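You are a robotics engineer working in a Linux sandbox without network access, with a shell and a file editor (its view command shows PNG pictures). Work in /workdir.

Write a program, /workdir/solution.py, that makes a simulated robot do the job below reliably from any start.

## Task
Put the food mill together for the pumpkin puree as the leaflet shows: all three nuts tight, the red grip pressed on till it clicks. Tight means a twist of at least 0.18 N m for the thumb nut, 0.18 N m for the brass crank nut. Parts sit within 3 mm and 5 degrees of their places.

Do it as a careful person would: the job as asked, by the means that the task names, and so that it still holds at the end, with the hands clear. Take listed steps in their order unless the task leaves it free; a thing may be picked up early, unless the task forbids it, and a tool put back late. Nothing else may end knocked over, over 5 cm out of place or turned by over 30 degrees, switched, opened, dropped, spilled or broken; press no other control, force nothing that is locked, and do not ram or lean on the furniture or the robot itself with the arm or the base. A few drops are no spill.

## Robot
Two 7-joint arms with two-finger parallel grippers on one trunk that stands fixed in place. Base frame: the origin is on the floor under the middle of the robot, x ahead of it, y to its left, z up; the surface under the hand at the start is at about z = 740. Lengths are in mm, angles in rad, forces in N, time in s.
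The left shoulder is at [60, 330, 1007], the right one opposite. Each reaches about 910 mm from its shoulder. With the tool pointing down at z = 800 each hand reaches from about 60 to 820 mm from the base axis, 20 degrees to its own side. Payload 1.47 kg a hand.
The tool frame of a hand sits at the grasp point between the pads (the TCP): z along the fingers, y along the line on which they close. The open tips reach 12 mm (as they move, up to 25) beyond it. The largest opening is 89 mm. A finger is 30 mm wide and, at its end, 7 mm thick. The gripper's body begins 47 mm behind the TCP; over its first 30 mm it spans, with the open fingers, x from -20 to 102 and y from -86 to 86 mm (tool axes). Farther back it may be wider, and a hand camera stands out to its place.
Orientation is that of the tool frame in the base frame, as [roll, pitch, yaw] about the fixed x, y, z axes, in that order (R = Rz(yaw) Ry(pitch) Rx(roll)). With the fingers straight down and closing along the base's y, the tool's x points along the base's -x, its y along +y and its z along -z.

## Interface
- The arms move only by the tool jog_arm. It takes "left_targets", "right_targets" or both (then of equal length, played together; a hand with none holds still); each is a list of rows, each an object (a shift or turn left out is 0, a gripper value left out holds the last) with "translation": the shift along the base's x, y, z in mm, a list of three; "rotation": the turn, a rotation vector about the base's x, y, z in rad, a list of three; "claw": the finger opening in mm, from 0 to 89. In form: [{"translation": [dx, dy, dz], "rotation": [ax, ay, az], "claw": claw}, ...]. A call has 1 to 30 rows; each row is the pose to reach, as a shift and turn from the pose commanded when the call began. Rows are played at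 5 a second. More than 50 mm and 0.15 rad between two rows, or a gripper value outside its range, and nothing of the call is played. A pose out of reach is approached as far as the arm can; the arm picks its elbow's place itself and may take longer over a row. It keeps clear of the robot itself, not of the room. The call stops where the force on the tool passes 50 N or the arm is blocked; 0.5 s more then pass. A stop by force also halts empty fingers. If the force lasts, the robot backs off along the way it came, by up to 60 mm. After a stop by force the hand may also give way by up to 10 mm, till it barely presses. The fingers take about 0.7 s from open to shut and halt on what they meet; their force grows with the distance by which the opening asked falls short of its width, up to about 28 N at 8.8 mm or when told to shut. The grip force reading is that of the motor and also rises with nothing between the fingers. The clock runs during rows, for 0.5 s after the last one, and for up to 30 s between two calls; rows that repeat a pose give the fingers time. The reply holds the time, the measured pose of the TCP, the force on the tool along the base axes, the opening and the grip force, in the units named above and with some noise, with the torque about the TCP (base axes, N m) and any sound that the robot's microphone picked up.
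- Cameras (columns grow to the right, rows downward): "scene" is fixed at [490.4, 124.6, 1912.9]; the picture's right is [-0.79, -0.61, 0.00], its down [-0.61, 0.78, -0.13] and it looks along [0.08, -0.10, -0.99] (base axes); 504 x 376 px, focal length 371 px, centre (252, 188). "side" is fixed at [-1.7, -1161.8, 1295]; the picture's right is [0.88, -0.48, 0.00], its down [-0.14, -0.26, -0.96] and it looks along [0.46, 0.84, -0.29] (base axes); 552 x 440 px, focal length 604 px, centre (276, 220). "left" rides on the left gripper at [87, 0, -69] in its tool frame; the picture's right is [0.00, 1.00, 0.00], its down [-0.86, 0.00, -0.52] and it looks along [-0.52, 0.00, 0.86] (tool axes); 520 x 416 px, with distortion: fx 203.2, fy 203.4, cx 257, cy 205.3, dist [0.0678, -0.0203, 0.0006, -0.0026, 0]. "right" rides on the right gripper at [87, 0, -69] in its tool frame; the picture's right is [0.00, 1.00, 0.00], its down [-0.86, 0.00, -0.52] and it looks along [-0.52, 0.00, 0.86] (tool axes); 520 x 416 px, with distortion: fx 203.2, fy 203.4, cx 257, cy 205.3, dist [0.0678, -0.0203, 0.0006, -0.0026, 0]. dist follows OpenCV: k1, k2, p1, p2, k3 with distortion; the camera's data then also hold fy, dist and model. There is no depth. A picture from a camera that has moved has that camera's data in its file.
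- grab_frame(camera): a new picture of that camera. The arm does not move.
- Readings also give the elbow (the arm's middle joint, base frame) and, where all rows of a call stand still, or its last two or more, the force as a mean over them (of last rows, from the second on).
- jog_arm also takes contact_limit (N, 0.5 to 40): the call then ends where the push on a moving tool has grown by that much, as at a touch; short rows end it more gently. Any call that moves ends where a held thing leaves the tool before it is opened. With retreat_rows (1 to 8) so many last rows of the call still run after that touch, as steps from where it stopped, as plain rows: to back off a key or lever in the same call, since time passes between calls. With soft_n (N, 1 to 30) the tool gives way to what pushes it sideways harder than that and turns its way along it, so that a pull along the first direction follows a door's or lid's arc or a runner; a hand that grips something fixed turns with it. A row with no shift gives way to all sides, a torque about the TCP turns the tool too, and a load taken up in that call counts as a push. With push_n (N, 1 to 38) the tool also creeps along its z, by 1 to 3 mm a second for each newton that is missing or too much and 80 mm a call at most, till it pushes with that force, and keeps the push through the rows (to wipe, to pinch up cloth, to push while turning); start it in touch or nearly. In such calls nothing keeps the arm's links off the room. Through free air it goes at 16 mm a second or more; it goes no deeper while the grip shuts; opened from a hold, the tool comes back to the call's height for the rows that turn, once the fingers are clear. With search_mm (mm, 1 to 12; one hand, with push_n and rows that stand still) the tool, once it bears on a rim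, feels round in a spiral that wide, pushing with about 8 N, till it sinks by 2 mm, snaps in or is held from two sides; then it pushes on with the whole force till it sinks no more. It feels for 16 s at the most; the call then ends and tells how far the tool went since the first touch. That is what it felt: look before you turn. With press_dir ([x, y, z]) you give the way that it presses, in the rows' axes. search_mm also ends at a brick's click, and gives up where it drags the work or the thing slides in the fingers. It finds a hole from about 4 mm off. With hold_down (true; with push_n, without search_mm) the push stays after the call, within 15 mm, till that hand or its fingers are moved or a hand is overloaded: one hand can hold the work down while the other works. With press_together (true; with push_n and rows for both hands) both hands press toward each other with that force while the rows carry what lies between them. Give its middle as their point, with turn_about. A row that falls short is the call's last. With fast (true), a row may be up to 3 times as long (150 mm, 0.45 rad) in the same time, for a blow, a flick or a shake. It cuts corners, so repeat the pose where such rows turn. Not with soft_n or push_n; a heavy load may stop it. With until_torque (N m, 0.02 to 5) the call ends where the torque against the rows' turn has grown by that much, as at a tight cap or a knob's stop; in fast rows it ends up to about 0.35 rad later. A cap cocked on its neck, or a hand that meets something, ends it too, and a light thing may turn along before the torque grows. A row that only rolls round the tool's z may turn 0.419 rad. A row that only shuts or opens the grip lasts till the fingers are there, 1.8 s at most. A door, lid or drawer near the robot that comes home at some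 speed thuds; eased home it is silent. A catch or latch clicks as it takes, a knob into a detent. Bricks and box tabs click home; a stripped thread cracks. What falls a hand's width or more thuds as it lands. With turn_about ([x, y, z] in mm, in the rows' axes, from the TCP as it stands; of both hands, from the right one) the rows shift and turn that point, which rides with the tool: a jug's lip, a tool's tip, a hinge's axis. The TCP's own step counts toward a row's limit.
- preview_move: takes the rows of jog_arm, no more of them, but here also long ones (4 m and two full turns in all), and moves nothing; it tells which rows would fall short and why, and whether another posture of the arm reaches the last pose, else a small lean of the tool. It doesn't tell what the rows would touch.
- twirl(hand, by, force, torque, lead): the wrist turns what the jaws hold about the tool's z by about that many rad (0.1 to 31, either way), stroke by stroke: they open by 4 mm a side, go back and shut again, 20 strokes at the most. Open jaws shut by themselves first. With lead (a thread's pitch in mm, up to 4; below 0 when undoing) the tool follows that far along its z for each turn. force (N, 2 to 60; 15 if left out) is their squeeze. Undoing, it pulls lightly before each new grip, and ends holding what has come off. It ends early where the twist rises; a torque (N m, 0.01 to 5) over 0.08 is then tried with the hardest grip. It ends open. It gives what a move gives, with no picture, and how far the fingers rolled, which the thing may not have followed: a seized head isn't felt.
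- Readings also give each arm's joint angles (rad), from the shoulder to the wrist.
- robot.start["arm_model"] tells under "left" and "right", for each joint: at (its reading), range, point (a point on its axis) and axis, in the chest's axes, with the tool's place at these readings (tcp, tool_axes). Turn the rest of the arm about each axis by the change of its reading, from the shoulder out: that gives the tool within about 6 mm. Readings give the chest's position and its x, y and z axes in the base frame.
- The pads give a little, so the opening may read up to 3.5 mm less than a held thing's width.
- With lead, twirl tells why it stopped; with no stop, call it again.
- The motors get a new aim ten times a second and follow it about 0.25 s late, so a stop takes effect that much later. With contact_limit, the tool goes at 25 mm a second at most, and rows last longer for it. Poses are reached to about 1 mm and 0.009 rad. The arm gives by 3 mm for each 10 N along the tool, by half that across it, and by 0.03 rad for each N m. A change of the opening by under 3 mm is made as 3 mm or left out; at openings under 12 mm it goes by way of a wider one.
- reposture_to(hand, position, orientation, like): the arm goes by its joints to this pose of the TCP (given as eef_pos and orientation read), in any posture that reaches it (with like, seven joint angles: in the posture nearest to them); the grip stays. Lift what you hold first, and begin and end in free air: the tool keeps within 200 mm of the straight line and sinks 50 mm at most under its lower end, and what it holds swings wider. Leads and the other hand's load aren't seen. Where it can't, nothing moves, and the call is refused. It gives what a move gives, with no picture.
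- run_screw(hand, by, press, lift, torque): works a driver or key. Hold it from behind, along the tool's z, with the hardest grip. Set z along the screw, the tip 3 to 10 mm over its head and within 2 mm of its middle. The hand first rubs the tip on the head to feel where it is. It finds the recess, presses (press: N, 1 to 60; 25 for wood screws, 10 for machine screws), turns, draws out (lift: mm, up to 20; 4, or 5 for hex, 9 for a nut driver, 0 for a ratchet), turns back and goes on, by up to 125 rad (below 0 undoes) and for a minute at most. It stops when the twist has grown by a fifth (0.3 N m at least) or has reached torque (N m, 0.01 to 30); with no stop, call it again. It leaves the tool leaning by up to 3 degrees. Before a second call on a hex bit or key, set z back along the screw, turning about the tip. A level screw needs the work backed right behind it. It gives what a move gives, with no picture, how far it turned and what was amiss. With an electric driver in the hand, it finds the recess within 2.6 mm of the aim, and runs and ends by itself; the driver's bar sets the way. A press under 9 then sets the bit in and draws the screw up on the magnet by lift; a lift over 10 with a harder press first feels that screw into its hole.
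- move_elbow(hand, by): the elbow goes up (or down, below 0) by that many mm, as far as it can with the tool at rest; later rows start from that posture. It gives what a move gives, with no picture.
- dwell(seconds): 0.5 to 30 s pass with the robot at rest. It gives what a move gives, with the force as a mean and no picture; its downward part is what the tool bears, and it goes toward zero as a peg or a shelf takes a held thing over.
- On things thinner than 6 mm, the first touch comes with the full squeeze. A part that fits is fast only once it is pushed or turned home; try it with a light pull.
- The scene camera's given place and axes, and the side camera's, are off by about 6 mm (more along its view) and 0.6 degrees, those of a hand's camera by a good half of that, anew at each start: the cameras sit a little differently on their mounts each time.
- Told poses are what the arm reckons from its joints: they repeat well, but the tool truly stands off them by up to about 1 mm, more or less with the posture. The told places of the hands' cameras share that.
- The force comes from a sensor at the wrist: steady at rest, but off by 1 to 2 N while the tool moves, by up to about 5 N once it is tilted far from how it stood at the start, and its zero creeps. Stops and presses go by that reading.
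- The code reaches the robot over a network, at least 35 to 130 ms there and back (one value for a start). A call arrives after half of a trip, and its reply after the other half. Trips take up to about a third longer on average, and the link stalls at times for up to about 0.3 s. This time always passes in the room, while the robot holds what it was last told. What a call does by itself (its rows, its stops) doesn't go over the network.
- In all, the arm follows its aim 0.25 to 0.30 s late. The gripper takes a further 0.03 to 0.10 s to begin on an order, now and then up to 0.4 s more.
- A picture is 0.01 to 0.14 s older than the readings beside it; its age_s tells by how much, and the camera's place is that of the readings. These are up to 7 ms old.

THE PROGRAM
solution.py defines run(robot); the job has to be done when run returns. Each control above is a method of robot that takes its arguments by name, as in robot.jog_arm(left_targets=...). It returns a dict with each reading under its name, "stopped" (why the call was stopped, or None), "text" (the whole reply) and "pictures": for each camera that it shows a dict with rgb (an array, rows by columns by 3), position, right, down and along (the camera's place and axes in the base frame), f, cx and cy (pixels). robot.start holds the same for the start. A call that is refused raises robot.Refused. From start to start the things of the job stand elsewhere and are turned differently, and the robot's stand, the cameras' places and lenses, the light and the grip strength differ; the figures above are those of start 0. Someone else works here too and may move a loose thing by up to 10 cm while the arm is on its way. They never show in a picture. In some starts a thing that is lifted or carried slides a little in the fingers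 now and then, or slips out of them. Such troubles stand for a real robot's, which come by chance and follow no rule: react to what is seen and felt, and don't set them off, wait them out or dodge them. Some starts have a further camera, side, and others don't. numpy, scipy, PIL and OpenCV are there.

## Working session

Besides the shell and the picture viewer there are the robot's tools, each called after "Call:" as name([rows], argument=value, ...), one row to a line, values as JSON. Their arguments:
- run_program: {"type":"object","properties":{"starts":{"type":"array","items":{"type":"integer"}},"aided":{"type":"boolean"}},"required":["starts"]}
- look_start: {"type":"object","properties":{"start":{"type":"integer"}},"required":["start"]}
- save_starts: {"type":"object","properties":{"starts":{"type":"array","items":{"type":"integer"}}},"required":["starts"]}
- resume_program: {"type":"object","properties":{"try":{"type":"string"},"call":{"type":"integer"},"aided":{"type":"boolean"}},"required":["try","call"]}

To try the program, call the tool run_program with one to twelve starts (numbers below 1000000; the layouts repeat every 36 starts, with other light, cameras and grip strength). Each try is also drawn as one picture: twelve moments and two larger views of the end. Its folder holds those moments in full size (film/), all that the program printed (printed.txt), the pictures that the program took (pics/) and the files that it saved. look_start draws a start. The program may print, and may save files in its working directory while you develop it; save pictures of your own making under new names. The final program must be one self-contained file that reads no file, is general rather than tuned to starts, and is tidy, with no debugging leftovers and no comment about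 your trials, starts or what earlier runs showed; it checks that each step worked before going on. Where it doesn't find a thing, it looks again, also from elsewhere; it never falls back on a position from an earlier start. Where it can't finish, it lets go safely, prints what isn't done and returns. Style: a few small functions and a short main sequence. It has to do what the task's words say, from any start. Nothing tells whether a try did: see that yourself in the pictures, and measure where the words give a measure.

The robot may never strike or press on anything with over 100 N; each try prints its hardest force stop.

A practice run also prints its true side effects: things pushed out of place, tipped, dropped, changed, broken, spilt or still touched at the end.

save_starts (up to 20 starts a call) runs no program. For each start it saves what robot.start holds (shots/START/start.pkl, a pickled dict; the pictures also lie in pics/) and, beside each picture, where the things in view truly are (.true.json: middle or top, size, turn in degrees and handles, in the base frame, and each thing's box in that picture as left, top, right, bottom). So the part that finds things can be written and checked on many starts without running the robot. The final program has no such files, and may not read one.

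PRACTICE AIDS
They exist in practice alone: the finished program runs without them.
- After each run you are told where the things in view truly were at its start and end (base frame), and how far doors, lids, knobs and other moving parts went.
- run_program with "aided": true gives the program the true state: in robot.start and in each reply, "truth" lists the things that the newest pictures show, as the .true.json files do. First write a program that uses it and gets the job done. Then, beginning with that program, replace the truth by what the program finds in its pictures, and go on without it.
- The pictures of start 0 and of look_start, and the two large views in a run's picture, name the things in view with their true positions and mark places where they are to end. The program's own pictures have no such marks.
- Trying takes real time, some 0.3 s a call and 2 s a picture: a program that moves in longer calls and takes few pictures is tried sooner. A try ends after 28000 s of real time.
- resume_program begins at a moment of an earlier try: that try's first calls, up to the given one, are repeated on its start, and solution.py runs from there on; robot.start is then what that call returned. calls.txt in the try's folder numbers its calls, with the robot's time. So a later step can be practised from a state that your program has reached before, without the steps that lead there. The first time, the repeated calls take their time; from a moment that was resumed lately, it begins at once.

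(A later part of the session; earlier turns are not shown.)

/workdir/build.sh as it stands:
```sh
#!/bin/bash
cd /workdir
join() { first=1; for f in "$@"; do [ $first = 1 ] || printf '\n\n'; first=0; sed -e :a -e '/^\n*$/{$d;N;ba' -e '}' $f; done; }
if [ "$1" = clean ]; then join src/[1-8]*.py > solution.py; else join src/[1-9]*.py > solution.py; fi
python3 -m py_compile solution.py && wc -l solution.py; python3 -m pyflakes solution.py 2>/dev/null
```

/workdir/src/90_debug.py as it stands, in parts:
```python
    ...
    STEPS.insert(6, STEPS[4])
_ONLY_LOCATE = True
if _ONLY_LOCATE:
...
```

```bash
cd /workdir; sed -i 's/^_ONLY_LOCATE = True/_ONLY_LOCATE = False/' src/90_debug.py; ./build.sh; cat src/40_arm.py src/50_plan.py
```

```text
1858 solution.py
# ---------------------------------------------------------------- arms

REACH = 646                         # from the shoulder to the wrist joint
GIVE = np.array([0.5, 0.5, 0.7])    # how far the tool gives way for each newton


def hand_pose(place, yaw, lean=0.0):
    """The tool at place, with its camera toward yaw and its fingers leaning that way from straight down."""
    return shift(*place) @ turn(z=yaw) @ turn(y=-lean) @ DOWN


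@lru_cache
def hand_points(gap):
    """Points on the pads, and points on the rest of the hand."""
    skins = [block.skin(step) for block, step in zip(hand_shape(gap), (8, 8, 11, 11, 14, 14, 14, 14, 20, 25))]
    return np.vstack(skins[:2]), np.vstack(skins[2:])


def known(*but):
    return [thing for thing in THINGS if thing.pose is not None and thing not in but]


class Ground:
    """A map of the heights of things, and of further points, widened by each of three margins."""
    MARGINS = 2, 6, 14

    def __init__(self, things, points=np.zeros((1, 3))):
        self.maps = self.highest(np.vstack([points, *[apply(thing.pose, thing.points) for thing in things]]))

    def highest(self, points):
        heights = np.zeros((700, 1000), np.float32)
        np.maximum.at(heights, self.cells(points), points[:, 2])
        return [cv2.dilate(heights, cv2.getStructuringElement(cv2.MORPH_ELLIPSE, (m + 1, m + 1))) + m / 2
                for m in self.MARGINS]

    @staticmethod
    def cells(points):
        return (np.clip(points[..., 0] / 2 + 0.5, 0, 699).astype(int),
                np.clip(points[..., 1] / 2 + 500.5, 0, 999).astype(int))

    def overlaps(self, points):
        """For each margin, how far the points would have to rise to be clear."""
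        cells = self.cells(points)
        return [(heights[cells] - points[..., 2]).max(-1) for heights in self.maps]


class Undercut(Ground):
    """Such a map in which there is room under the flare and the handle of the bowl."""

    def __init__(self, things):
        super().__init__(things)
        points = [apply(thing.pose, thing.points) * (1, 1, -(thing is BOWL or thing.mounted)) for thing in things]
        self.roofs = [2000 - depths for depths in self.highest(np.vstack(points) + 2000 * UP)]

    def overlaps(self, points):
        cells, z = self.cells(points), points[..., 2]
        return [((heights[cells] - z) * (z > roofs[cells])).max(-1) for heights, roofs in zip(self.maps, self.roofs)]

    def overhangs(self, points):
        roofs = self.roofs[1][self.cells(points)]
        return ((points[:, 2] < roofs) & (roofs < TABLE + 200)).any()


class Arm:
    """An arm with its hand and camera.

    load is the part in its fingers, held that part's pose in the tool, and origin the pose that it was taken from.
    """

    def __init__(self, robot, side):
        self.robot, self.side = robot, side
        self.model = {name: np.array(value) for name, value in robot.start['arm_model'][side].items()}
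        self.chest = shift(*robot.start['chest position'])
        self.shoulder = apply(self.chest, self.model['point'][0])
        self.roll_sense = -np.sign(self.model['axis'][6] @ self.model['tool_axes'][2])
        self.home = hand_pose((310, self.shoulder[1], 1060), 0)
        self.wall = abs(self.shoulder[1]) + 150     # the y that it keeps short of; at first no more than it needs
        self.camera_error = self.held = self.origin = np.eye(4)
        self.load = self.other = None
        self.steadying = False
        self.read(robot.start)
        self.rest = self.wrench

    def read(self, reply):
        def reading(name):
            return np.array(reply[f'{self.side}_{name}'])
        self.pose = shift(*reading('eef_pos'))
        self.pose[:3, :3] = Rotation.from_euler('xyz', reading('orientation')).as_matrix()
        self.gap, self.joints = float(reading('finger_gap')), reading('joint angles')
        self.wrench, self.text = np.r_[reading('wrist_force'), reading('torque')], reply['text']
        if self.load:
            self.load.pose = self.pose @ self.held
            if self.gap < HOLDS[self.load].width - 5:
                part, self.load.pose, self.load = self.load, None, None
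                raise Failed(f'the {part.name} slipped out of the fingers')

    @property
    def strain(self):
        """The force and torque on the tool, beyond what it last read in free air."""
        return self.wrench - self.rest

    @property
    def yielded(self):
        """How far the tool has given way to that force."""
        return np.clip(GIVE * self.strain[:3], -5, (5, 5, 20))

    def look(self):
        return View(self.robot.grab_frame(camera=self.side)['pictures'][self.side], self)

    def forward(self, joints):
        """The tool's pose and the elbow's place at these joint angles."""
        model, links = self.model, [self.chest]
        for point, axis, change in zip(model['point'], model['axis'], joints - model['at']):
            links.append(links[-1] @ about(point, turn(*axis * change)))
        tool = shift(*model['tcp'])
        tool[:3, :3] = model['tool_axes'].T
        return links[-1] @ tool, apply(links[4], model['point'][3])

    def posture(self, pose):
        """Joint angles for a tool pose, with the elbow up and away from the wall."""
        def misses(joints):
            tool, elbow = self.forward(joints)
            return np.r_[(tool - pose)[:3, 3], 300 * rotation_vector(tool @ inv(pose)),
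                         3 * joints[2], joints[4], 0.1 * max(elbow[1] + 175 - self.wall, 0)]
        outward = self.outward(pose)
        roll = np.clip(wrap(twist(pose @ DOWN) - outward), -3, 3)
        usual = outward * self.model['axis'][0, 2], 0.1, 0, 2, 0, 1.2 - tilt(pose @ DOWN), self.roll_sense * roll
        low, high = self.model['range'].T
        return min((least_squares(misses, np.clip(start, low, high), bounds=(low, high), ftol=1e-4)
                    for start in (usual, [*self.joints[:6], usual[6]])), key=lambda result: result.cost).x

    def wrist(self, poses):
        """Where the wrist joint is with the tool at these poses."""
        along = poses[..., :3, 2]
        behind = poses[..., :3, 3] - 247 * along
        inward = self.shoulder - behind
        return behind + 76 * unit(inward - along * (inward * along).sum(-1, keepdims=True))

    def stretch(self, poses):
        return norm(self.wrist(poses) - self.shoulder, axis=-1)

    def room(self, poses, body):
        """How far the wrist, and points that ride with the tool, keep off the wall."""
        return self.wall - np.maximum(apply(poses, body)[..., 1].max(-1), self.wrist(poses)[..., 1] + 100)

    def outward(self, poses):
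        return heading(poses[..., :3, 3] - self.shoulder)

    def coordinates(self, pose, roll=0.0):
        """Place, lean and yaw of a tool pose, with the yaw counted as the wrist would roll to it."""
        near = self.outward(pose) + roll
        yaw = near + wrap(twist(pose @ DOWN) - near)
        return np.r_[pose[:3, 3], rotation_vector(pose @ DOWN @ turn(z=-yaw))[:2], yaw]

    def way_to(self, target, step=45):
        """Poses from here to the target, a row apart."""
        a, b = self.coordinates(self.pose, self.roll_sense * self.joints[6]), self.coordinates(target)
        count = 1 + int(max(norm((b - a)[:3]) / step, (norm((b - a)[3:5]) + abs(b - a)[5]) / 0.14))
        return [shift(*c[:3]) @ turn(*c[3:5]) @ turn(z=c[5]) @ DOWN for c in np.linspace(a, b, count + 1)[1:]]

    def play(self, poses, claws=None, **options):
        """Plays tool poses as rows, with one finger opening or one for each; tells why it stopped, if it did."""
        claws = np.broadcast_to(claws, len(poses))
        for first in range(0, len(poses), 30):
            rows = [{'translation': (pose - self.pose)[:3, 3].tolist(),
                     'rotation': rotation_vector(pose @ inv(self.pose)).tolist(),
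                     **({} if claw is None else {'claw': float(claw)})}
                    for pose, claw in zip(poses[first:first + 30], claws[first:])]
            try:
                reply = self.robot.jog_arm(**{f'{self.side}_targets': rows}, **options)
            except self.robot.Refused as reason:
                raise Failed(f'a move of the {self.side} hand was refused ({reason})')
            self.read(reply)
            if reply['stopped']:
                return reply['stopped']

    def follow(self, poses, claw=None):
        """Moves through free air."""
        self.confirm(poses[-1], self.play([*poses, poses[-1]], claw))

    def confirm(self, target, stopped):
        miss = inv(target) @ self.pose
        if norm(miss[:3, 3]) > 4 or norm(rotation_vector(miss)) > 0.04:
            raise Failed(f'the {self.side} hand fell short ({stopped or "out of reach"})')
        self.rest = self.wrench

    def feel(self, target):
        """Moves slowly toward the target; tells whether it touched something on the way."""
        step = 2 if norm((target - self.pose)[:3, 3]) < 25 else 3.5
        return bool(self.play([*self.way_to(target, step), target], contact_limit=4))

    def rise(self, height):
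        self.follow(self.way_to(shift(z=height) @ self.pose, 15))

    def back_out(self, body):
        """Takes points that ride with the tool out from under the bowl, by the shortest free and level way."""
        ground = Undercut(known(self.load))
        if not ground.overhangs(apply(self.pose, body)):
            return
        for reach, way in product(range(10, 100, 10), around(16)):
            moves = np.array([shift(r * cos(way), r * sin(way)) for r in range(10, reach + 1, 10)])
            poses = shift(z=5) @ moves @ self.pose
            if not (ground.overhangs(apply(poses[-1], body)) or ground.overlaps(apply(poses, body))[0].max() > 0
                    or self.stretch(poses[-1]) > REACH):
                self.origin = moves[-1] @ self.origin
                return self.follow(poses)

    def travel(self, target, claw=None):
        """Moves up, over all things and down to the target, once the other arm has made room."""
        if target is not self.home and not self.other.steadying:
            self.other.park()
        load = [apply(self.held, self.load.points[::5])] if self.load else []
        body = np.vstack([*hand_points(20), *hand_points(round(max(self.gap, 20))), *load])
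        ground = Ground(known(self.load), apply(self.other.pose, hand_points(89)[1]))

        def lack(poses):
            points = apply(poses, body)
            return np.maximum(ground.overlaps(points)[-1], TABLE + 70 - points[..., 2].min(1))

        if self.pose[2, 3] < TABLE + 110:
            self.back_out(body)
        way = np.array([self.pose, *self.way_to(target)])
        heights = way[:, 2, 3] + np.maximum(lack(way) + 25, 0)
        for index, pose in enumerate(way):
            pose[2, 3] = min(heights[:index + 3].max(), heights[max(index - 2, 0):].max())
            while self.stretch(pose) > REACH + 2:
                pose[:2, 3] += 2 * unit(self.shoulder[:2] - pose[:2, 3])
            if 0 < index < len(way) - 1:
                pose[1, 3] -= max(20 - self.room(pose, body), 0)
        if norm(way[0] - self.pose) > 3:
            self.follow(self.way_to(way[0]))
        self.swing(way[1:], lambda poses: np.maximum(lack(poses) + 10, 12 - self.room(poses, body)))
        if norm((target - self.pose)[:3, 3]) > 3 or abs((claw or self.gap) - self.gap) > 2:
            self.follow(self.way_to(target), claw)

    def swing(self, way, danger):
        """Goes by the joints to the end of the way; by stages, or else by rows, where it would stray into danger."""
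        joints = self.posture(way[-1])
        dangers = danger(np.array([self.forward(between)[0] for between in np.linspace(self.joints, joints, 15)]))
        strays = dangers.max() > max(0, dangers[0], dangers[-1]) + 1
        if strays and len(way) > 1:
            self.swing(way[:len(way) // 2], danger)
            self.swing(way[len(way) // 2:], danger)
        elif strays or not self.reposture(way[-1], joints):
            self.follow([pose for start, end in zip([self.pose, *way], way) for pose in bridge(start, end)])

    def reposture(self, target, joints):
        """Goes by the joints to the target; tells whether the robot agreed to that."""
        try:
            reply = self.robot.reposture_to(hand=self.side, position=target[:3, 3].tolist(), like=joints.tolist(),
                                            orientation=Rotation.from_matrix(target[:3, :3]).as_euler('xyz').tolist())
        except self.robot.Refused:
            return False
        self.read(reply)
        self.confirm(target, reply['stopped'])
        return True

    def park(self):
        if norm((self.pose - self.home)[:3, 3]) > 20:
            self.travel(self.home)

    def shut_on(self, width):
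        """Shuts the fingers; tells whether they met something of that width."""
        self.play([self.pose] * 2, 0)
        return -4.5 < self.gap - width < 2.5

    def let_go(self, more=18, ease=None):
        """Eases off the force on the tool, by a known shift or as far as it has yielded; then opens the fingers by so much."""
        self.load, self.steadying, claw = None, False, min(self.gap + more, 89)
        self.play([shift(*ease or self.yielded) @ self.pose] * 4, [None, None, claw, claw])


def bridge(start, end):
    """The pose end, after as many others as it takes to cover the distance to it in rows."""
    back = (start - end)[:3, 3]
    count = 1 + int(norm(back) / 48)
    return [shift(*back * k / count) @ end for k in range(count - 1, -1, -1)]
# ---------------------------------------------------------------- planning

@dataclass
class Hold:
    """The ways to grip a part."""
    width: float
    zone: tuple                     # the stretch of its z that the pads are to bear on
    levels: tuple                   # how high over its bottom the fingers may end
    pitches: range                  # how far the fingers may lean off its z, in degrees
    spins: tuple = tuple(around(24))
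    offsets: tuple = (0,)           # along its x
    twins: tuple = (np.eye(4),)     # the ways round that serve alike

    @property
    def opening(self):
        return round(self.width + 18)

    @property
    def tips(self):
        """Where the open fingers end, in the tool's frame."""
        return [(0, side * self.opening / 2, fingertip(self.opening)) for side in (-1, 1)]

    @property
    def spare(self):
        """How far short of a grasp the fingers may stop."""
        return np.clip(self.zone[1] - self.levels[0] - 4, 2.2, 7)

    def grasp(self, level, pitch, spin=0.0, offset=0.0):
        """A tool pose in the part's frame."""
        hand = hand_pose((offset, 0, 0), spin, radians(pitch)) @ shift(z=9 - fingertip(self.width))
        return shift(z=level - self.lowest(hand, round(self.width))) @ hand

    @staticmethod
    def lowest(hand, gap):
        return min(apply(hand, pad.corners)[:, 2].min() for pad in hand_shape(gap)[:2])

    def grasps(self, pose, floor):
        """The grasps of the part at this pose that keep off the floor, and how poorly each of them bears."""
        for twin, level, pitch, spin, offset in product(self.twins, self.levels, self.pitches, self.spins, self.offsets):
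            hand = pose @ twin @ self.grasp(level, pitch, spin, offset)
            up = UP - hand[:3, 1] * hand[2, 1]
            if hand[2, 2] > 0 or up[2] < 0.3:
                continue
            lowest = min(self.lowest(hand, gap) for gap in (round(self.width), self.opening))
            grasp = inv(pose) @ shift(*up / up[2] * max(floor + 0.8 - lowest, 0)) @ hand
            x, _, z = apply(inv(grasp) @ twin, np.linspace((offset, 0, self.zone[0]), (offset, 0, self.zone[1]), 20)).T
            bears = np.mean((abs(x) < 14) & (abs(fingertip(self.width) - 12.5 - z) < 12))
            poorly = max(1 - bears * max(np.ptp(self.zone) / 9, 1), 0)
            if poorly < 0.6:
                yield grasp, 2 * poorly + 0.004 * abs(offset - self.offsets[0])


@dataclass
class Seat:
    """Where a part goes."""
    host: Thing
    x: float                        # along the host's x
    height: float                   # of its bottom over the table
    entry: float                    # how far above that it first meets the mill
    spins: tuple = tuple(around(24))
    travel: float = 0               # how far it goes down when it is fastened
    rock: float = 0                 # how far it has to be rocked to pass the shoulder of the shaft

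    @property
    def home(self):
        return shift(z=-self.travel) @ self.pose

    @property
    def pose(self):
        x, y, _ = apply(self.host.pose, (self.x, 0, TABLE + self.height + self.entry - self.host.pose[2, 3]))
        return shift(x, y, TABLE + self.height) @ turn(z=twist(self.host.pose))


NUT_HOLD = Hold(25.2, (5, 15), (2.5, -1), range(-120, 121, 8))
PIN_HOLD = Hold(8, (12, 25), (13,), range(48, 81, 8), offsets=(PIN,))
HOLDS = {DISC: Hold(18, (5, 21), (10, 6), range(-24, 25, 8)),
         PADDLE: Hold(11.6, (62, 87), (62,), range(-24, 49, 8)),
         SLEEVE: Hold(22, (20, 47), (28, 18), range(-88, 89, 8), twins=(np.eye(4), shift(z=47) @ DOWN)),
         BAR: Hold(28, (0, 6), (0.8,), range(-15, 16, 5), (0, pi), (0, -20, 20, -40, 40)),
         CRANK: Hold(24, (0, 10), (2,), range(-24, 25, 8), (0, pi), (30, 18, 42, 6)),
         GRIP: Hold(27.6, (28, 38), (20,), range(-120, 121, 8)),
         **dict.fromkeys((*THUMB_NUTS, BRASS_NUT), NUT_HOLD)}
SEATS = {DISC: Seat(BOWL, 0, 33, 0),
         PADDLE: Seat(DISC, 0, 36.3, 18, (0,)),
         SLEEVE: Seat(PADDLE, 0, 66, 78, rock=0.12),
         BAR: Seat(BOWL, 0, 113.4, 31, (0, pi), rock=0.18),
         THUMB_NUTS[0]: Seat(BOWL, STUD, 126.8, 5, travel=6.8),
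         THUMB_NUTS[1]: Seat(BOWL, -STUD, 126.8, 5, travel=6.8),
         CRANK: Seat(PADDLE, 0, 123.5, 21, (0,)),
         BRASS_NUT: Seat(PADDLE, 0, 139, 5, travel=5.5),
         GRIP: Seat(CRANK, PIN, 135, 13.5, travel=1.5)}
APPROACH = shift(z=-55)
NOTCH = 0.133           # the turn between the poses of an arc


def effort(arm, poses, ground, gap, rise=0.0):
    """How awkward each tool pose is; infinite where it or the pose so much above is out of reach, or it hits something."""
    lean, outward = tilt(poses @ DOWN), arm.outward(poses)
    roll = abs(wrap(twist(poses @ DOWN) - outward))
    sideways = sin(lean) * sin(heading(poses[:, :3, 2]) - outward)
    stretch = np.maximum(arm.stretch(poses), arm.stretch(shift(z=rise) @ poses))
    cost = (0.3 * lean + 0.6 * lean ** 2 + 0.4 * sideways ** 2 + 0.03 * roll ** 2 + np.maximum(-poses[:, 2, 0], 0)
            + 0.2 * stretch / REACH + 0.03 * np.maximum(stretch + 8 - REACH, 0)
            + np.maximum(-arm.wrist(poses)[:, 1] / arm.shoulder[1], 0))
    able = ((stretch < REACH) & (roll < 2.45) & (lean < 1.55) & (norm(arm.wrist(poses)[:, :2], axis=1) > 230)
            & (poses[:, 1, 3] / arm.shoulder[1] > -0.7))
    if able.any():
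        pads, rest = (apply(poses[able], points) for points in hand_points(gap))
        wrist = (poses[able, :3, 3] - 247 * poses[able, :3, 2] - np.outer(45 + 76 * sin(lean[able]), UP))[:, None]
        rest = np.hstack([rest, wrist + [(x, y, 0) for x, y in product((-25, 0, 25), repeat=2)]])
        hits, close, near = (overlap > 0 for overlap in ground.overlaps(np.hstack([pads, rest])))
        low = rest[:, len(hand_points(gap)[1]) // 8:, 2].min(1) - TABLE
        room = np.minimum(low - 10, arm.room(poses[able], hand_points(gap)[1]))
        cost[able] += np.where(hits | (room < 8), np.inf, close + 0.3 * near + np.maximum(1 - room / 40, 0))
    return np.where(able, cost, np.inf)


def plan_carry(arms, part, goals, rise, sweep, avoid):
    """The cheapest way to take the part to one of the goals: its cost, the arm, the grasp and the goal.

    Grasps with a fingertip near one of the places in avoid are shunned.
    """
    hold, ground, undercut, best = HOLDS[part], Ground(known(part)), Undercut(known(part)), (np.inf,)
    floor = max(apply(part.pose, part.points)[:, 2].min(), TABLE)
    grasps, costs = map(np.array, zip(*hold.grasps(part.pose, floor)))
    hands, goals = part.pose @ grasps, np.concatenate([goals @ twin for twin in hold.twins])
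    costs += sweep.clutter(apply(hands, hand_points(hold.opening)[0]), floor)
    costs += sum(2 * np.exp(-(norm(apply(hands, hold.tips) - place, axis=2).min(1) / 10) ** 2) for place in avoid)
    for arm in arms:
        picks = costs + np.maximum(effort(arm, hands, undercut, hold.opening, 40),
                                   effort(arm, hands @ APPROACH, ground, hold.opening, 40))
        for index in picks.argsort():
            if picks[index] >= best[0]:
                break
            ends = goals @ grasps[index]
            totals = (picks[index] + effort(arm, ends, ground, hold.opening, rise)
                      + 0.02 * np.maximum(arm.stretch(ends) + 25 + 100 * SEATS[part].rock - REACH, 0))
            if totals.min() < best[0]:
                best = totals.min(), arm, grasps[index], goals[totals.argmin()]
    return best


def stopovers(part, tip, sweep):
    """Poses at this tip on a free spot of the table that both arms reach, from which the part is easy to mount."""
    ground, seat, goals = Ground(known(part)), SEATS[part], []
    spots = np.array([shift(x, y) for x, y in product(range(420, 561, 15), range(-180, 181, 15))])
    room = np.array([(r * cos(a), r * sin(a), TABLE) for r in range(0, 50, 4) for a in around(48)])
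    for toward in (-pi / 2, -pi / 4, 0, pi / 4, pi / 2) if tip else (twist(seat.pose),):
        attitude = turn(z=toward) @ turn(y=radians(tip))
        covered = apply(spots, np.vstack([room, apply(rest(part, attitude), part.points[::4])]) * (1, 1, 0) + TABLE * UP)
        costs = (10 * (ground.overlaps(covered)[-1] > 0) + sweep.clutter(covered, TABLE)
                 + norm(spots[:, :2, 3] - (470, 0), axis=1) / 1500)
        if costs.min() < 10:
            goals += [spots[costs.argmin()] @ rest(part, attitude @ turn(z=spin)) for spin in seat.spins]
    return np.array(goals).reshape(-1, 4, 4)


def turning_arc(arm, nut, ground):
    """The best run of free tool poses that grip the nut and go clockwise round it; and its worth."""
    base, best = shift(*SEATS[nut].home[:3, 3]), (0, None)
    for pitch in range(0, 33, 8):
        poses = np.array([base @ NUT_HOLD.grasp(3.5, pitch, arm.outward(base) + a) for a in np.arange(2.39, -2.4, -NOTCH)])
        blocked = effort(arm, poses, ground, NUT_HOLD.opening, 35) > 1.5
        for run in np.split(np.arange(len(poses)), np.flatnonzero(np.diff(blocked)) + 1):
            worth = np.sqrt(len(run)) * (1.3 if pitch == 0 else 1 - pitch / 100)
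            if not blocked[run[0]] and len(run) > 4 and worth > best[0]:
                best = worth, poses[run]
    return best


def plan_steadying(arms):
    """Which arm holds the crank by its pin, with which grasp, and the arc on which the other one turns the brass nut."""
    hands = np.array([CRANK.pose @ grasp for grasp, _ in PIN_HOLD.grasps(CRANK.pose, TABLE)])
    ground, best = Ground(known()), (-np.inf,)
    for arm in arms:
        costs = np.maximum(*(effort(arm, hands @ back, ground, 30, 40) for back in (np.eye(4), APPROACH)))
        for hand, cost in zip(hands[costs < 3], costs[costs < 3]):
            body = apply(hand, np.vstack([block.skin(5) for block in hand_shape(30)]))
            worth, arc = turning_arc(arm.other, BRASS_NUT, Ground(known(), body + (0, 0, 6)))
            if worth and min(worth, 5) - cost > best[0]:
                best = min(worth, 5) - cost, arm, inv(CRANK.pose) @ hand, arc
    return best[1:]
```

```bash
cd /workdir; cat src/70_steps.py src/80_run.py
```

```text
# ---------------------------------------------------------------- putting parts in place

def pick(arm, part, grasp, views, avoid):
    """Takes the part up. Where the fingers land on something, that place is added to avoid and they open less from then on."""
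    hold, others = HOLDS[part], known(part)
    arm.travel(part.pose @ grasp @ APPROACH, hold.opening - 8 * bool(avoid))
    view, lean = arm.look(), 0.1 if tilt(part.pose) > 0.02 else 1e-4
    pose = fit(part, part.pose, [view, *views], others, (3, 3, 2, lean, lean, 0.1))
    if match(part, pose, [view], others)[0] < 0.2:
        raise Failed(f'the {part.name} is not where it was')
    part.pose = pose = on_table(part, pose)
    touched = arm.feel(pose @ grasp)
    if norm((arm.pose - pose @ grasp)[:3, 3]) > hold.spare + 2 * (not touched):
        avoid.append(apply(pose @ grasp, hold.tips[0]))
        raise Failed(f'the fingers do not get round the {part.name}')
    if touched:
        arm.play([shift(z=1) @ arm.pose])
    if not arm.shut_on(hold.width):
        raise Failed(f'the fingers missed the {part.name}')
    arm.load, arm.held, arm.origin = part, inv(arm.pose) @ pose, pose


def set_down(arm, goal):
    """Puts the held part on the table."""
    arm.travel(shift(z=25) @ goal @ inv(arm.held))
    refit_load(arm, arm.look())
    arm.feel(shift(z=-20) @ goal @ inv(arm.held))
    arm.let_go()


def line_up(arm, spin):
    """Looks at the held part and the mill; gives the tool pose at which the part is on its seat."""
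    view, seat = arm.look(), SEATS[arm.load]
    refit_load(arm, view)
    if not refit_mill([view]):
        raise Failed('the bowl is not where it was')
    if seat.host is not BOWL:
        refit_part(seat.host, [view])
    return seat.pose @ spin @ inv(arm.held)


def gauge(arm, target):
    """Sets the held nut off centre on the tip of its thread, to learn how high it sits in the fingers."""
    tip = shift(*4.4 * target[:3, 1] + SEATS[arm.load].entry * UP) @ target
    arm.follow(arm.way_to(shift(z=6) @ tip))
    if arm.feel(shift(z=-10) @ tip):
        arm.held = inv(arm.pose) @ shift(z=tip[2, 3] - arm.pose[2, 3]) @ arm.load.pose
    arm.play(arm.way_to(shift(z=10) @ arm.pose))


def jiggles(part):
    """Spots in the frame of the part's seat, each with small motions that help it over a rim from there.

    Wiping finds a stud or pin. The loose shaft would only go along with that, so parts are rocked onto it.
    """
    swing, roll = 0.04 * (part is CRANK), SEATS[part].rock
    wipes = [(shift(y=y), [shift(r * cos(a), r * sin(a)) @ turn(z=swing * r) for a in (way, way + pi / 2)
                           for r in reach * np.array([1, 2, 1, 0, -1, -2, -1, 0]) / 2])
             for y, way, reach in zip((0, 1.6, -1.6, 0, 3.2, -3.2), radians((0, 0, 0, 45, 0, 0)), (2.5, 2.5, 2.5, 4, 4, 4))]
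    rocks = [(shift(x, -1.2 * side), [*(turn(x=side * roll * share) for share in (0, 0.5, 1, 1, 0.5)), shift(-x, 1.2 * side)])
             for x in (0, 2, -2, 3.5, -3.5) for side in (1, -1)]
    return rocks[:6] + wipes[:2] + rocks[6:] if roll else wipes


def pass_rim(arm, target):
    """Sets the held part anew on the rim that it bears on and jiggles it, spot by spot; tells whether it sank."""
    mouth, rim = inv(target) @ SEATS[arm.load].pose, arm.pose[2, 3]
    for spot, jiggle in jiggles(arm.load):
        start = shift(z=rim - target[2, 3]) @ target @ mouth @ spot @ inv(mouth)
        arm.play(shift(*arm.yielded + 2 * UP) @ np.array([arm.pose, *arm.way_to(start)]))
        arm.feel(shift(z=-5) @ start)
        if arm.pose[2, 3] > rim - 1.2:
            arm.play(arm.pose @ mouth @ jiggle @ inv(mouth), push_n=4, press_dir=[0, 0, -1])
        if arm.pose[2, 3] < rim - 1.2:
            return True
    return False


def lower(arm, target):
    """Feels down, past the rims that it meets, till the tool bears at the target's height; tells whether it does."""
    while arm.pose[2, 3] > target[2, 3] + 1.8:
        arm.feel(shift(*(arm.pose[:3, 3] + arm.yielded - target[:3, 3])[:2], -7) @ target)
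        if arm.pose[2, 3] > target[2, 3] + 1.8 and not pass_rim(arm, target):
            return False
    return arm.pose[2, 3] > target[2, 3] - 6


def insert(arm, goal):
    """Lowers the held part onto its seat and lets go."""
    part = arm.load
    seat = SEATS[part]
    spin, hover = inv(seat.pose) @ goal, shift(z=seat.entry + 6)
    arm.travel(shift(z=max(seat.entry + 25, 125 - seat.height)) @ goal @ inv(arm.held))
    for _ in range(3):
        target = line_up(arm, spin)
        if HOLDS[part] is NUT_HOLD:
            gauge(arm, target)
        else:
            arm.feel(hover @ target)
        target = line_up(arm, spin)
        arm.follow(arm.way_to(hover @ target))
        if lower(arm, target):
            arm.let_go()
            return
        arm.play(arm.way_to(shift(z=target[2, 3] + seat.entry + 20 - arm.pose[2, 3]) @ arm.pose, 10))
    raise Failed(f'the {part.name} does not go onto its seat')


def sits(part, views):
    """Whether the views show the part on its seat; if so, it is taken to be there."""
    before, seat = part.pose, SEATS[part]
    part.pose, part.mounted = seat.pose, True
    part.mounted = refit_mill(views) and (part is not GRIP or refit_part(CRANK, views)) and refit_part(part, views)
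    if not part.mounted:
        part.pose = before
    elif part in (BAR, GRIP):
        part.pose = seat.pose
    return part.mounted


def carry(arms, part, avoid):
    """Takes the part to its seat, or to a stopover where it can't get there as it lies."""
    seat = SEATS[part]
    if part in (CRANK, GRIP):
        refit_part(seat.host, locate_mill(arms))
    views = locate(arms, part)
    sweep = Sweep(views, (part.place[:2] - 90, part.place[:2] + 90), known())
    goals = np.array([seat.pose @ turn(z=spin) for spin in seat.spins])
    plan, direct = plan_carry(arms, part, goals, seat.entry + 25, sweep, avoid), True
    if plan[0] > 4:
        middle = Sweep(close_views(nearest(arms, part.place), np.array([470, 0, 0])), ((300, -330), (690, 330)), known())
        for tip in part.tips[-1:] if part is GRIP else (0, part.tips[-1]):
            other = plan_carry(arms, part, stopovers(part, tip, middle), 40, sweep, avoid)
            if other[0] + 1 < plan[0]:
                plan, direct = other, False
    if plan[0] == np.inf:
        raise Failed(f'the {part.name} lies where no hand can take it')
    _, arm, grasp, goal = plan
    pick(arm, part, grasp, views, avoid)
    (insert if direct else set_down)(arm, goal)
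    arm.rise(45)
    if direct and not sits(part, [arm.look()]):
        raise Failed(f'the {part.name} is not seen on its seat')


# ---------------------------------------------------------------- fastening

BEARING, TIGHT, AMPLE = 0.09, 0.18, 0.3     # N m: a nut has come to bear, is tight, and is turned no further


def pivot(pose):
    """The point between the fingertips through which the axis of a gripped nut runs."""
    return apply(pose, (0, 0, fingertip(NUT_HOLD.width) - 9))


def tight(torques):
    """Whether the latest torques on a nut show that it is tight."""
    return torques[-1] >= AMPLE or sum(torque >= TIGHT for torque in torques[-10:]) >= 5


def strokes(arm, arc, push, turned, most):
    """Turns the nut between the fingers on till it is tight, or has turned the most; tells whether it got tight.

    While the nut runs free the hand pushes on it and gives way sideways, lest it drag the mill.
    """
    stride, last = 3 if tilt(arc[0] @ DOWN) < 0.01 else 1, len(arc) - 1
    at, torques = len(arc) // 2, [0]
    while turned < most and not tight(torques):
        back, before = shift(*(pivot(arm.pose) - pivot(arc[0]))[:2]) @ arc, arm.wrench[5]
        arm.follow([*back[at:0:-stride], back[0]])
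        drift, at, sunk = (before - arm.wrench[5]) / at, 0, 0       # the sensor's zero drifts along the arc
        if not arm.shut_on(NUT_HOLD.width):
            raise Failed('the nut is not between the fingers')
        while at < last and turned < most and not tight(torques):
            free, high = max(torques[-4:]) < BEARING, pivot(arm.pose)[2] > pivot(arc[0])[2] - 2.5
            count = min(6 if free and turned < 35 else 3, last - at)
            ease = GIVE * (arm.strain[:3] * (free, free, 1) - push * free * high * UP)
            step = shift(*pivot(arm.pose) + ease - pivot(arc[0])) @ arc[at:at + count + 1]
            if arm.play([*step[:-1:stride], step[-1]]):
                raise Failed('the hand was stopped while it turned a nut')
            at, turned, sunk = at + count, turned + count * NOTCH, sunk - ease[2]
            torques.append(arm.strain[5] - drift * at + np.cross(arm.pose[:3, 3] - pivot(arm.pose), arm.strain[:3])[2] / 1000)
        arm.let_go(12, (*arm.yielded[:2], sunk))
    return tight(torques)


def screw(arm, nut, arc, push, turned=0, most=55):
    """Brings the fingers round the nut and turns it along the arc; tells whether it is down and tight."""
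    middle = len(arc) // 2
    arm.travel(shift(z=35) @ arc[middle], NUT_HOLD.opening)
    inspect(arm, nut)
    arc = shift(*(nut.pose[:3, 3] - pivot(arc[0]))[:2]) @ arc
    if arm.feel(arc[middle]):
        raise Failed(f'the fingers do not get round the {nut.name}')
    firm = strokes(arm, arc, push, turned, most)
    arm.rise(35)
    arm.follow(arm.way_to(shift(z=35) @ arc[middle]))
    inspect(arm, nut)
    return firm and nut.pose[2, 3] < SEATS[nut].pose[2, 3] - 2


def fasten_bar(arms, nut):
    """Tightens a thumb nut with the arm that has more room round it."""
    ground = Ground(known(nut))
    (worth, arc), arm = max(((turning_arc(arm, nut, ground), arm) for arm in arms), key=lambda plan: plan[0][0])
    if not worth:
        raise Failed(f'no hand can turn the {nut.name}')
    if not screw(arm, nut, arc, 3):
        raise Failed(f'the {nut.name} did not get tight')


def swung(angles):
    """The motions that swing the crank round the shaft by these angles."""
    return about(CRANK.pose[:3, 3], np.array([turn(z=angle) for angle in angles]))


def fasten_crank(arms, nut):
    """Tightens the brass nut while the other hand holds the crank by its pin.

    The nut drags the shaft to one end of its play in the crank; a swing to and fro centres it before it is clamped.
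    """
    set_crank(arms, 0.15)
    plan = plan_steadying(arms)
    if not plan:
        raise Failed('no hand can hold the crank')
    helper, grasp, arc = plan
    helper.travel(CRANK.pose @ grasp @ APPROACH, 30)
    inspect(helper, CRANK)
    if helper.feel(CRANK.pose @ grasp) or not helper.shut_on(PIN_HOLD.width):
        raise Failed('the fingers missed the crank')
    helper.steadying = True
    screw(helper.other, nut, arc, 14, most=33)
    pin = apply(CRANK.pose, (PIN, 0, 0))
    helper.play([shift(*place - pin) @ helper.pose for place in apply(swung((0.1, 0.19, 0.19, 0.1, 0)), [pin])[:, 0]])
    if not screw(helper.other, nut, arc, 14, turned=33):
        raise Failed(f'the {nut.name} did not get tight')
    helper.other.park()
    helper.let_go()
    helper.follow(helper.way_to(helper.pose @ APPROACH, 15))


def set_crank(arms, tolerance):
    """Turns the crank, and the paddle with it, till it lies along the bar."""
    for _ in range(7):
        views = locate_mill(arms)
        if not refit_part(CRANK, views):
            raise Failed('the crank is not in its place')
        off = wrap(twist(BOWL.pose) - twist(CRANK.pose))
        if abs(off) < tolerance:
            return
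        level = shift(*CRANK.pose[:3, 3]) @ turn(z=twist(CRANK.pose)) @ inv(CRANK.pose)
        swing = swung(spread(0, np.clip(off, -1.2, 1.2), 0.06)) @ level
        sweep = Sweep(views, (CRANK.place[:2] - 90, CRANK.place[:2] + 90), known())
        plan = plan_carry(arms, CRANK, swing[-1:] @ CRANK.pose, 40, sweep, [])
        if plan[0] == np.inf:
            raise Failed('no hand can turn the crank')
        _, arm, grasp, _ = plan
        arm.travel(CRANK.pose @ grasp @ APPROACH, HOLDS[CRANK].opening)
        if arm.feel(CRANK.pose @ grasp) or not arm.shut_on(HOLDS[CRANK].width):
            raise Failed('the fingers missed the crank')
        arm.play(shift(*arm.yielded) @ swing @ arm.pose)
        arm.let_go()
        arm.rise(45)
    raise Failed('the crank does not stay along the bar')


def fasten_grip(arms, grip):
    """Presses the grip on with shut fingers, harder and harder till it clicks."""
    top = shift(*apply(grip.pose, (0, 0, 42)))
    hands = np.array([top @ hand_pose((0, 0, 0), yaw, lean) @ shift(z=-fingertip(0))
                      for yaw, lean in product(around(24), radians((0, 8, 16)))])
    costs = np.array([effort(arm, hands, Ground(known(grip)), 0, 20) for arm in arms])
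    which, index = np.unravel_index(costs.argmin(), costs.shape)
    arm, hand = arms[which], inv(top) @ hands[index]
    arm.travel(shift(z=30) @ top @ hand, 0)
    inspect(arm, CRANK, grip)
    top = shift(*apply(grip.pose, (0, 0, 42)))
    arm.follow(arm.way_to(shift(z=8) @ top @ hand))
    if not arm.feel(shift(z=-8) @ top @ hand):
        raise Failed(f'the fingers missed the {grip.name}')
    for force in range(12, 37, 4):
        arm.play([arm.pose] * 8, push_n=force, press_dir=[0, 0, -1])
        clicked = re.search('heard:.*(snap|click)', arm.text)
        if clicked:
            break
    arm.play(arm.way_to(shift(z=arm.yielded[2] + 25) @ arm.pose, 4))
    if not clicked:
        raise Failed(f'the {grip.name} did not click')
# ---------------------------------------------------------------- the job

STEPS = [(DISC, None), (PADDLE, None), (SLEEVE, None), (BAR, None), *[(nut, fasten_bar) for nut in THUMB_NUTS],
         (CRANK, None), (BRASS_NUT, fasten_crank), (GRIP, fasten_grip)]


def withdraw(arms):
    """Puts back what the hands carry, lets go of all else and takes them out of the way."""
    for arm in sorted(arms, key=lambda arm: arm.steadying):
        if arm.load:
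            with suppress(Failed):
                set_down(arm, arm.origin)
        if arm.load:
            arm.feel(shift(z=TABLE - arm.pose[2, 3]) @ arm.pose)
        arm.let_go()
        arm.park()


def assemble(arms, part, fasten):
    """Mounts a part and fastens it, trying again after mishaps."""
    avoid = []
    for _ in range(8):
        try:
            if not part.mounted:
                carry(arms, part, avoid)
            if part.mounted and fasten:
                fasten(arms, part)
            part.done = part.mounted
            if part.done:
                return
        except Failed as trouble:
            print(f'Trying again: {trouble}.')
            withdraw(arms)
            views = locate_mill(arms)
            if part.pose is None or part.pose[2, 3] > TABLE + 28:
                sits(part, views)
    raise Failed(f'the {part.name} could not be fitted')


def run(robot):
    arms = left, right = Arm(robot, 'left'), Arm(robot, 'right')
    left.other, right.other = right, left
    for thing in THINGS:
        thing.pose, thing.mounted, thing.done = None, False, False
    try:
        find_parts(find_fixtures(arms))
        for part, fasten in STEPS:
            assemble(arms, part, fasten)
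        set_crank(arms, radians(2))
    except Failed as trouble:
        undone = ', '.join(part.name for part, _ in STEPS if not part.done)
        print(f'Not done: {undone or "the crank along the bar"} ({trouble}).')
    with suppress(Failed):
        withdraw(arms)
```

```bash
cd /workdir; cat src/60_look.py
```

```text
# ---------------------------------------------------------------- looking round

FLAT = (20, 20, 0.01, 1e-5, 1e-5, 0.3)
NUDGES = np.array([shift(x, y) @ turn(z=yaw / 50) for x, y, yaw in product(range(-18, 19, 2), range(-18, 19, 2), range(-8, 9))])
TURNS = np.array([turn(z=yaw) for yaw in around(240)])


def nearest(arms, place):
    return min(arms, key=lambda arm: norm(arm.shoulder - place))


def overview(arms, attempt=0):
    """Views of the whole table, from other places at each attempt."""
    views = []
    for arm in arms:
        for x, y in (400, 300), (670, 320), (680, 150), (480, 70):
            place = np.array([x + 25 * sin(2 * attempt), (y - 40 * sin(attempt) ** 2) * np.sign(arm.shoulder[1]), 1000])
            arm.travel(hand_pose(place, 0, 0.3 + x / 3000), 89)
            views.append(arm.look())
    return views


def close_views(arm, place, way=0, low=False):
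    """Two views from above of what lies at this place, set apart across this heading."""
    views, height = [], 820 if low else max([930] + [thing.place[2] + 75 for thing in known() if thing.mounted])
    sides = place[:2] - (70, 0) + np.outer((-1, 1), (-sin(way), cos(way))) * (50 if low else 80)
    for x, y in sorted(sides, key=lambda side: norm(side - arm.pose[:2, 3])):
        ahead = np.clip(x, 400, 750)
        pose = hand_pose((ahead, min(y, arm.wall - 135), height), 0, np.clip(0.45 + (x - ahead) / 280, 0, 0.75))
        lack = Ground(known()).overlaps(apply(pose, np.vstack(hand_points(89))))[-1]
        arm.travel(shift(z=max(lack + 15, 0)) @ pose, 89)
        views.append(arm.look())
    return views


def calibrate(arm):
    """Corrects the arm's camera, and the bowl's pose, by three views of the bowl."""
    toward = (BOWL.place - arm.shoulder)[:2]
    place, views, results = (*arm.shoulder[:2] + toward * min(1, 640 / norm(toward)), 965), [], []
    for roll in -1.7, 0, 1.7:
        arm.travel(hand_pose(place, heading(toward) + roll), 89)
        views.append(arm.look())
    for depth in range(-10, 11, 5):
        arm.camera_error = shift(z=depth)
        pose = fit(BOWL, BOWL.pose, views, slack=FLAT, reaches=(10, 8, 6, 5, 4, 3, 2, 2), calibrate=arm)
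        results.append((match(BOWL, pose, views)[0], pose, arm.camera_error))
    share, BOWL.pose, arm.camera_error = max(results, key=lambda result: result[0])
    return share > 0.45


def find_wall(views):
    """The y of the wall on the left: its foot is a dark line all along the table."""
    x, y = np.meshgrid(np.arange(420, 950, 6), np.arange(400, 900, 3))
    dips, across = [], np.ones((21, 1))
    for view in views:
        pixels = view.project(np.dstack([x, y, 0 * x + TABLE]))
        light = np.log(sample(view.image.mean(2), pixels) + 15)
        seen = cv2.erode(sample(view.clear, pixels, cv2.INTER_NEAREST), across)
        dips.append(np.ma.masked_where(seen == 0, cv2.morphologyEx(light, cv2.MORPH_BLACKHAT, across)))
    dips = np.ma.hstack(dips)
    darkness = np.ma.median(dips, axis=1).filled(0) * (dips.count(1) > 40)
    return y[darkness.argmax(), 0] if darkness.max() > 0.15 else None


def find_fixtures(arms):
    """Finds the wall, the bowl and the leaflets and corrects the cameras; gives the views of the table."""
    for attempt in range(3):
        views, BOWL.pose = overview(arms, attempt), None
        share, BOWL.pose = find(BOWL, Sweep(views, TABLE_AREA), [], 3, FLAT)
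        if share and all(calibrate(arm) for arm in arms[::-1]):
            break
    else:
        raise Failed('the bowl was not found')
    wall = find_wall([view for view in views if view.eye[1] > 0])
    for arm in arms:
        arm.wall = wall or arm.wall
    for leaflet in LEAFLETS:
        share, pose = find(leaflet, Sweep(views, LEAFLET_AREA, known()), known(), 2, FLAT)
        leaflet.pose = pose if share > 0.35 else None
    return views


def find_parts(views, first=None, wrong=()):
    """Finds all loose parts anew, beginning with first, which is not at any of the wrong places."""
    loose = sorted((part for part in PARTS if not part.mounted), key=lambda part: part is not first)
    sweep = Sweep(views, TABLE_AREA, known(*loose))
    for part in loose:
        part.pose = None
    for part in loose:
        share, pose = find(part, sweep, known(), 12 if part in (PADDLE, SLEEVE, first) else 5,
                           wrong=wrong if part is first else ())
        part.pose = pose if share > (0.05 if part is first else 0.2) else None


def find_near(part, place, reach, views):
    return find(part, Sweep(views, (place[:2] - reach, place[:2] + reach), known()), known())


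def settle(part, views):
    """Sets the part's pose upright or lying, if it is nearly so and the views agree with that about as well."""
    others, lean = known(part), tilt(part.pose)
    tip = radians(part.tips[-1]) if lean > 1 else 0
    if abs(tip - lean) < 0.55:
        pose = about(part.place, turn(*unit(np.cross(UP, part.pose[:3, 2])) * (tip - lean))) @ part.pose
        lowered = shift(z=TABLE - apply(pose, part.points)[:, 2].min()) @ pose
        share, pose = best_fit(part, [pose, lowered], views, others, (5, 5, 5, 1e-4, 1e-4, 0.2))
        if share > match(part, part.pose, views, others)[0] - 0.04:
            part.pose = pose
    part.pose = on_table(part, part.pose)


def locate(arms, part):
    """Finds a loose part from close by, searching the table again where it is not there; gives the close views."""
    wrong = []
    for attempt in range(5):
        if part.pose is None:
            find_parts(overview(arms, attempt + 1), part, wrong)
        if part.pose is not None:
            place, part.pose = part.place, None
            arm = nearest(arms, place)
            views = close_views(arm, place, attempt)
            share, pose = find_near(part, place, 125, views)
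            if HOLDS[part] is NUT_HOLD and share > 0.15 and (share < 0.45 or tilt(pose) > 0.3):
                views += close_views(arm, pose[:3, 3], heading(pose[:3, 2]), low=True)      # its collar shows edge-on
                share, pose = find_near(part, pose[:3, 3], 30, views)
            if share > 0.34 - 0.03 * attempt:
                part.pose = pose
                settle(part, views)
                return views
            if share < 0.2:
                wrong.append(place)
    raise Failed(f'the {part.name} was not found')


def move(thing, pose):
    """Gives the thing a new pose, and takes its riders along."""
    change = pose @ inv(thing.pose)
    for member in thing, *thing.riders:
        member.pose = change @ member.pose


def locate_mill(arms):
    """Finds the bowl again, in case it was moved; gives close views of it."""
    for attempt in range(4):
        views = close_views(nearest(arms, BOWL.place), BOWL.place, attempt)
        if refit_mill(views, 0.45 - 0.04 * attempt):
            return views
        share, pose = find(BOWL, Sweep(overview(arms, attempt), TABLE_AREA), [], 3, FLAT)
        if share > 0.2:
            move(BOWL, pose)
    raise Failed('the bowl was not found')


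def refit_mill(views, least=0.3):
    """Updates the mill's pose, which may have been nudged; tells whether the views bear it out."""
    others = known(BOWL, *BOWL.riders)
    if match(BOWL, BOWL.pose, views, others)[1] < 100:
        return True
    starts = likeliest(BOWL, BOWL.pose, views, others, about(BOWL.pose[:3, 3], NUDGES), 3)
    share, pose = best_fit(BOWL, [BOWL.pose, *starts], views, others, (3, 3, 0.01, 1e-5, 1e-5, 0.03))
    if share > least:
        move(BOWL, pose)
    return share > least


def refit_part(part, views):
    """Updates the pose of a part in the mill, which may have turned, dipped or gone down; tells whether it shows there."""
    seat, dips = SEATS[part], (0, 0.1) if part is CRANK and not BRASS_NUT.done else (0,)
    starts = [part.pose] if part is PADDLE else [shift(z=-down) @ seat.pose for down in {0, seat.travel}]
    if part is CRANK or part is PADDLE and len(views) > 1:
        level = shift(*seat.pose[:3, 3]) @ turn(z=twist(part.pose))
        for dip in dips:
            starts += [level @ turn(y=dip), *likeliest(part, level @ turn(y=dip), views, (), about(level[:3, 3], TURNS), 3)]
    share, pose = best_fit(part, starts, views, known(part, *part.riders), (1, 1, 0.4 + seat.travel / 5, 0.01, 0.01, 0.02))
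    if share < (0.35 if part is CRANK else 0.25):
        return False
    move(part, pose)
    return True


def inspect(arm, *parts):
    """Takes a look to update the poses of the mill and of these parts in it."""
    view = arm.look()
    if not refit_mill([view]):
        raise Failed('the bowl is not where it was')
    for part in parts:
        if not refit_part(part, [view]):
            raise Failed(f'the {part.name} is not in its place')


def refit_load(arm, view):
    """Updates how the part lies in the fingers, where it may have slid or swung, and takes it out of the view."""
    part, pads, results = arm.load, arm.pose @ shift(z=15), []
    for index, (slide, swing) in enumerate([(0, 0), *product((0, 4, 8), (0, -0.2, 0.2))]):
        start = shift(z=-slide) @ pads @ turn(y=swing) @ inv(pads) @ part.pose
        slack = (2, 0.7, 1, 0.03, 0.1, 0.03) if index else (2, 0.7, 0.4, 0.015, 0.015, 0.03)
        pose = fit(part, start, [view], slack=slack, axes=arm.pose[:3, :3], reaches=(6, 5, 4, 3, 2, 2))
        results.append((match(part, pose, [view])[0] - 0.06 * bool(index), pose))
    part.pose = max(results, key=lambda result: result[0])[1]
    arm.held = inv(arm.pose) @ part.pose
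    view.blank(view.clear, part)
```

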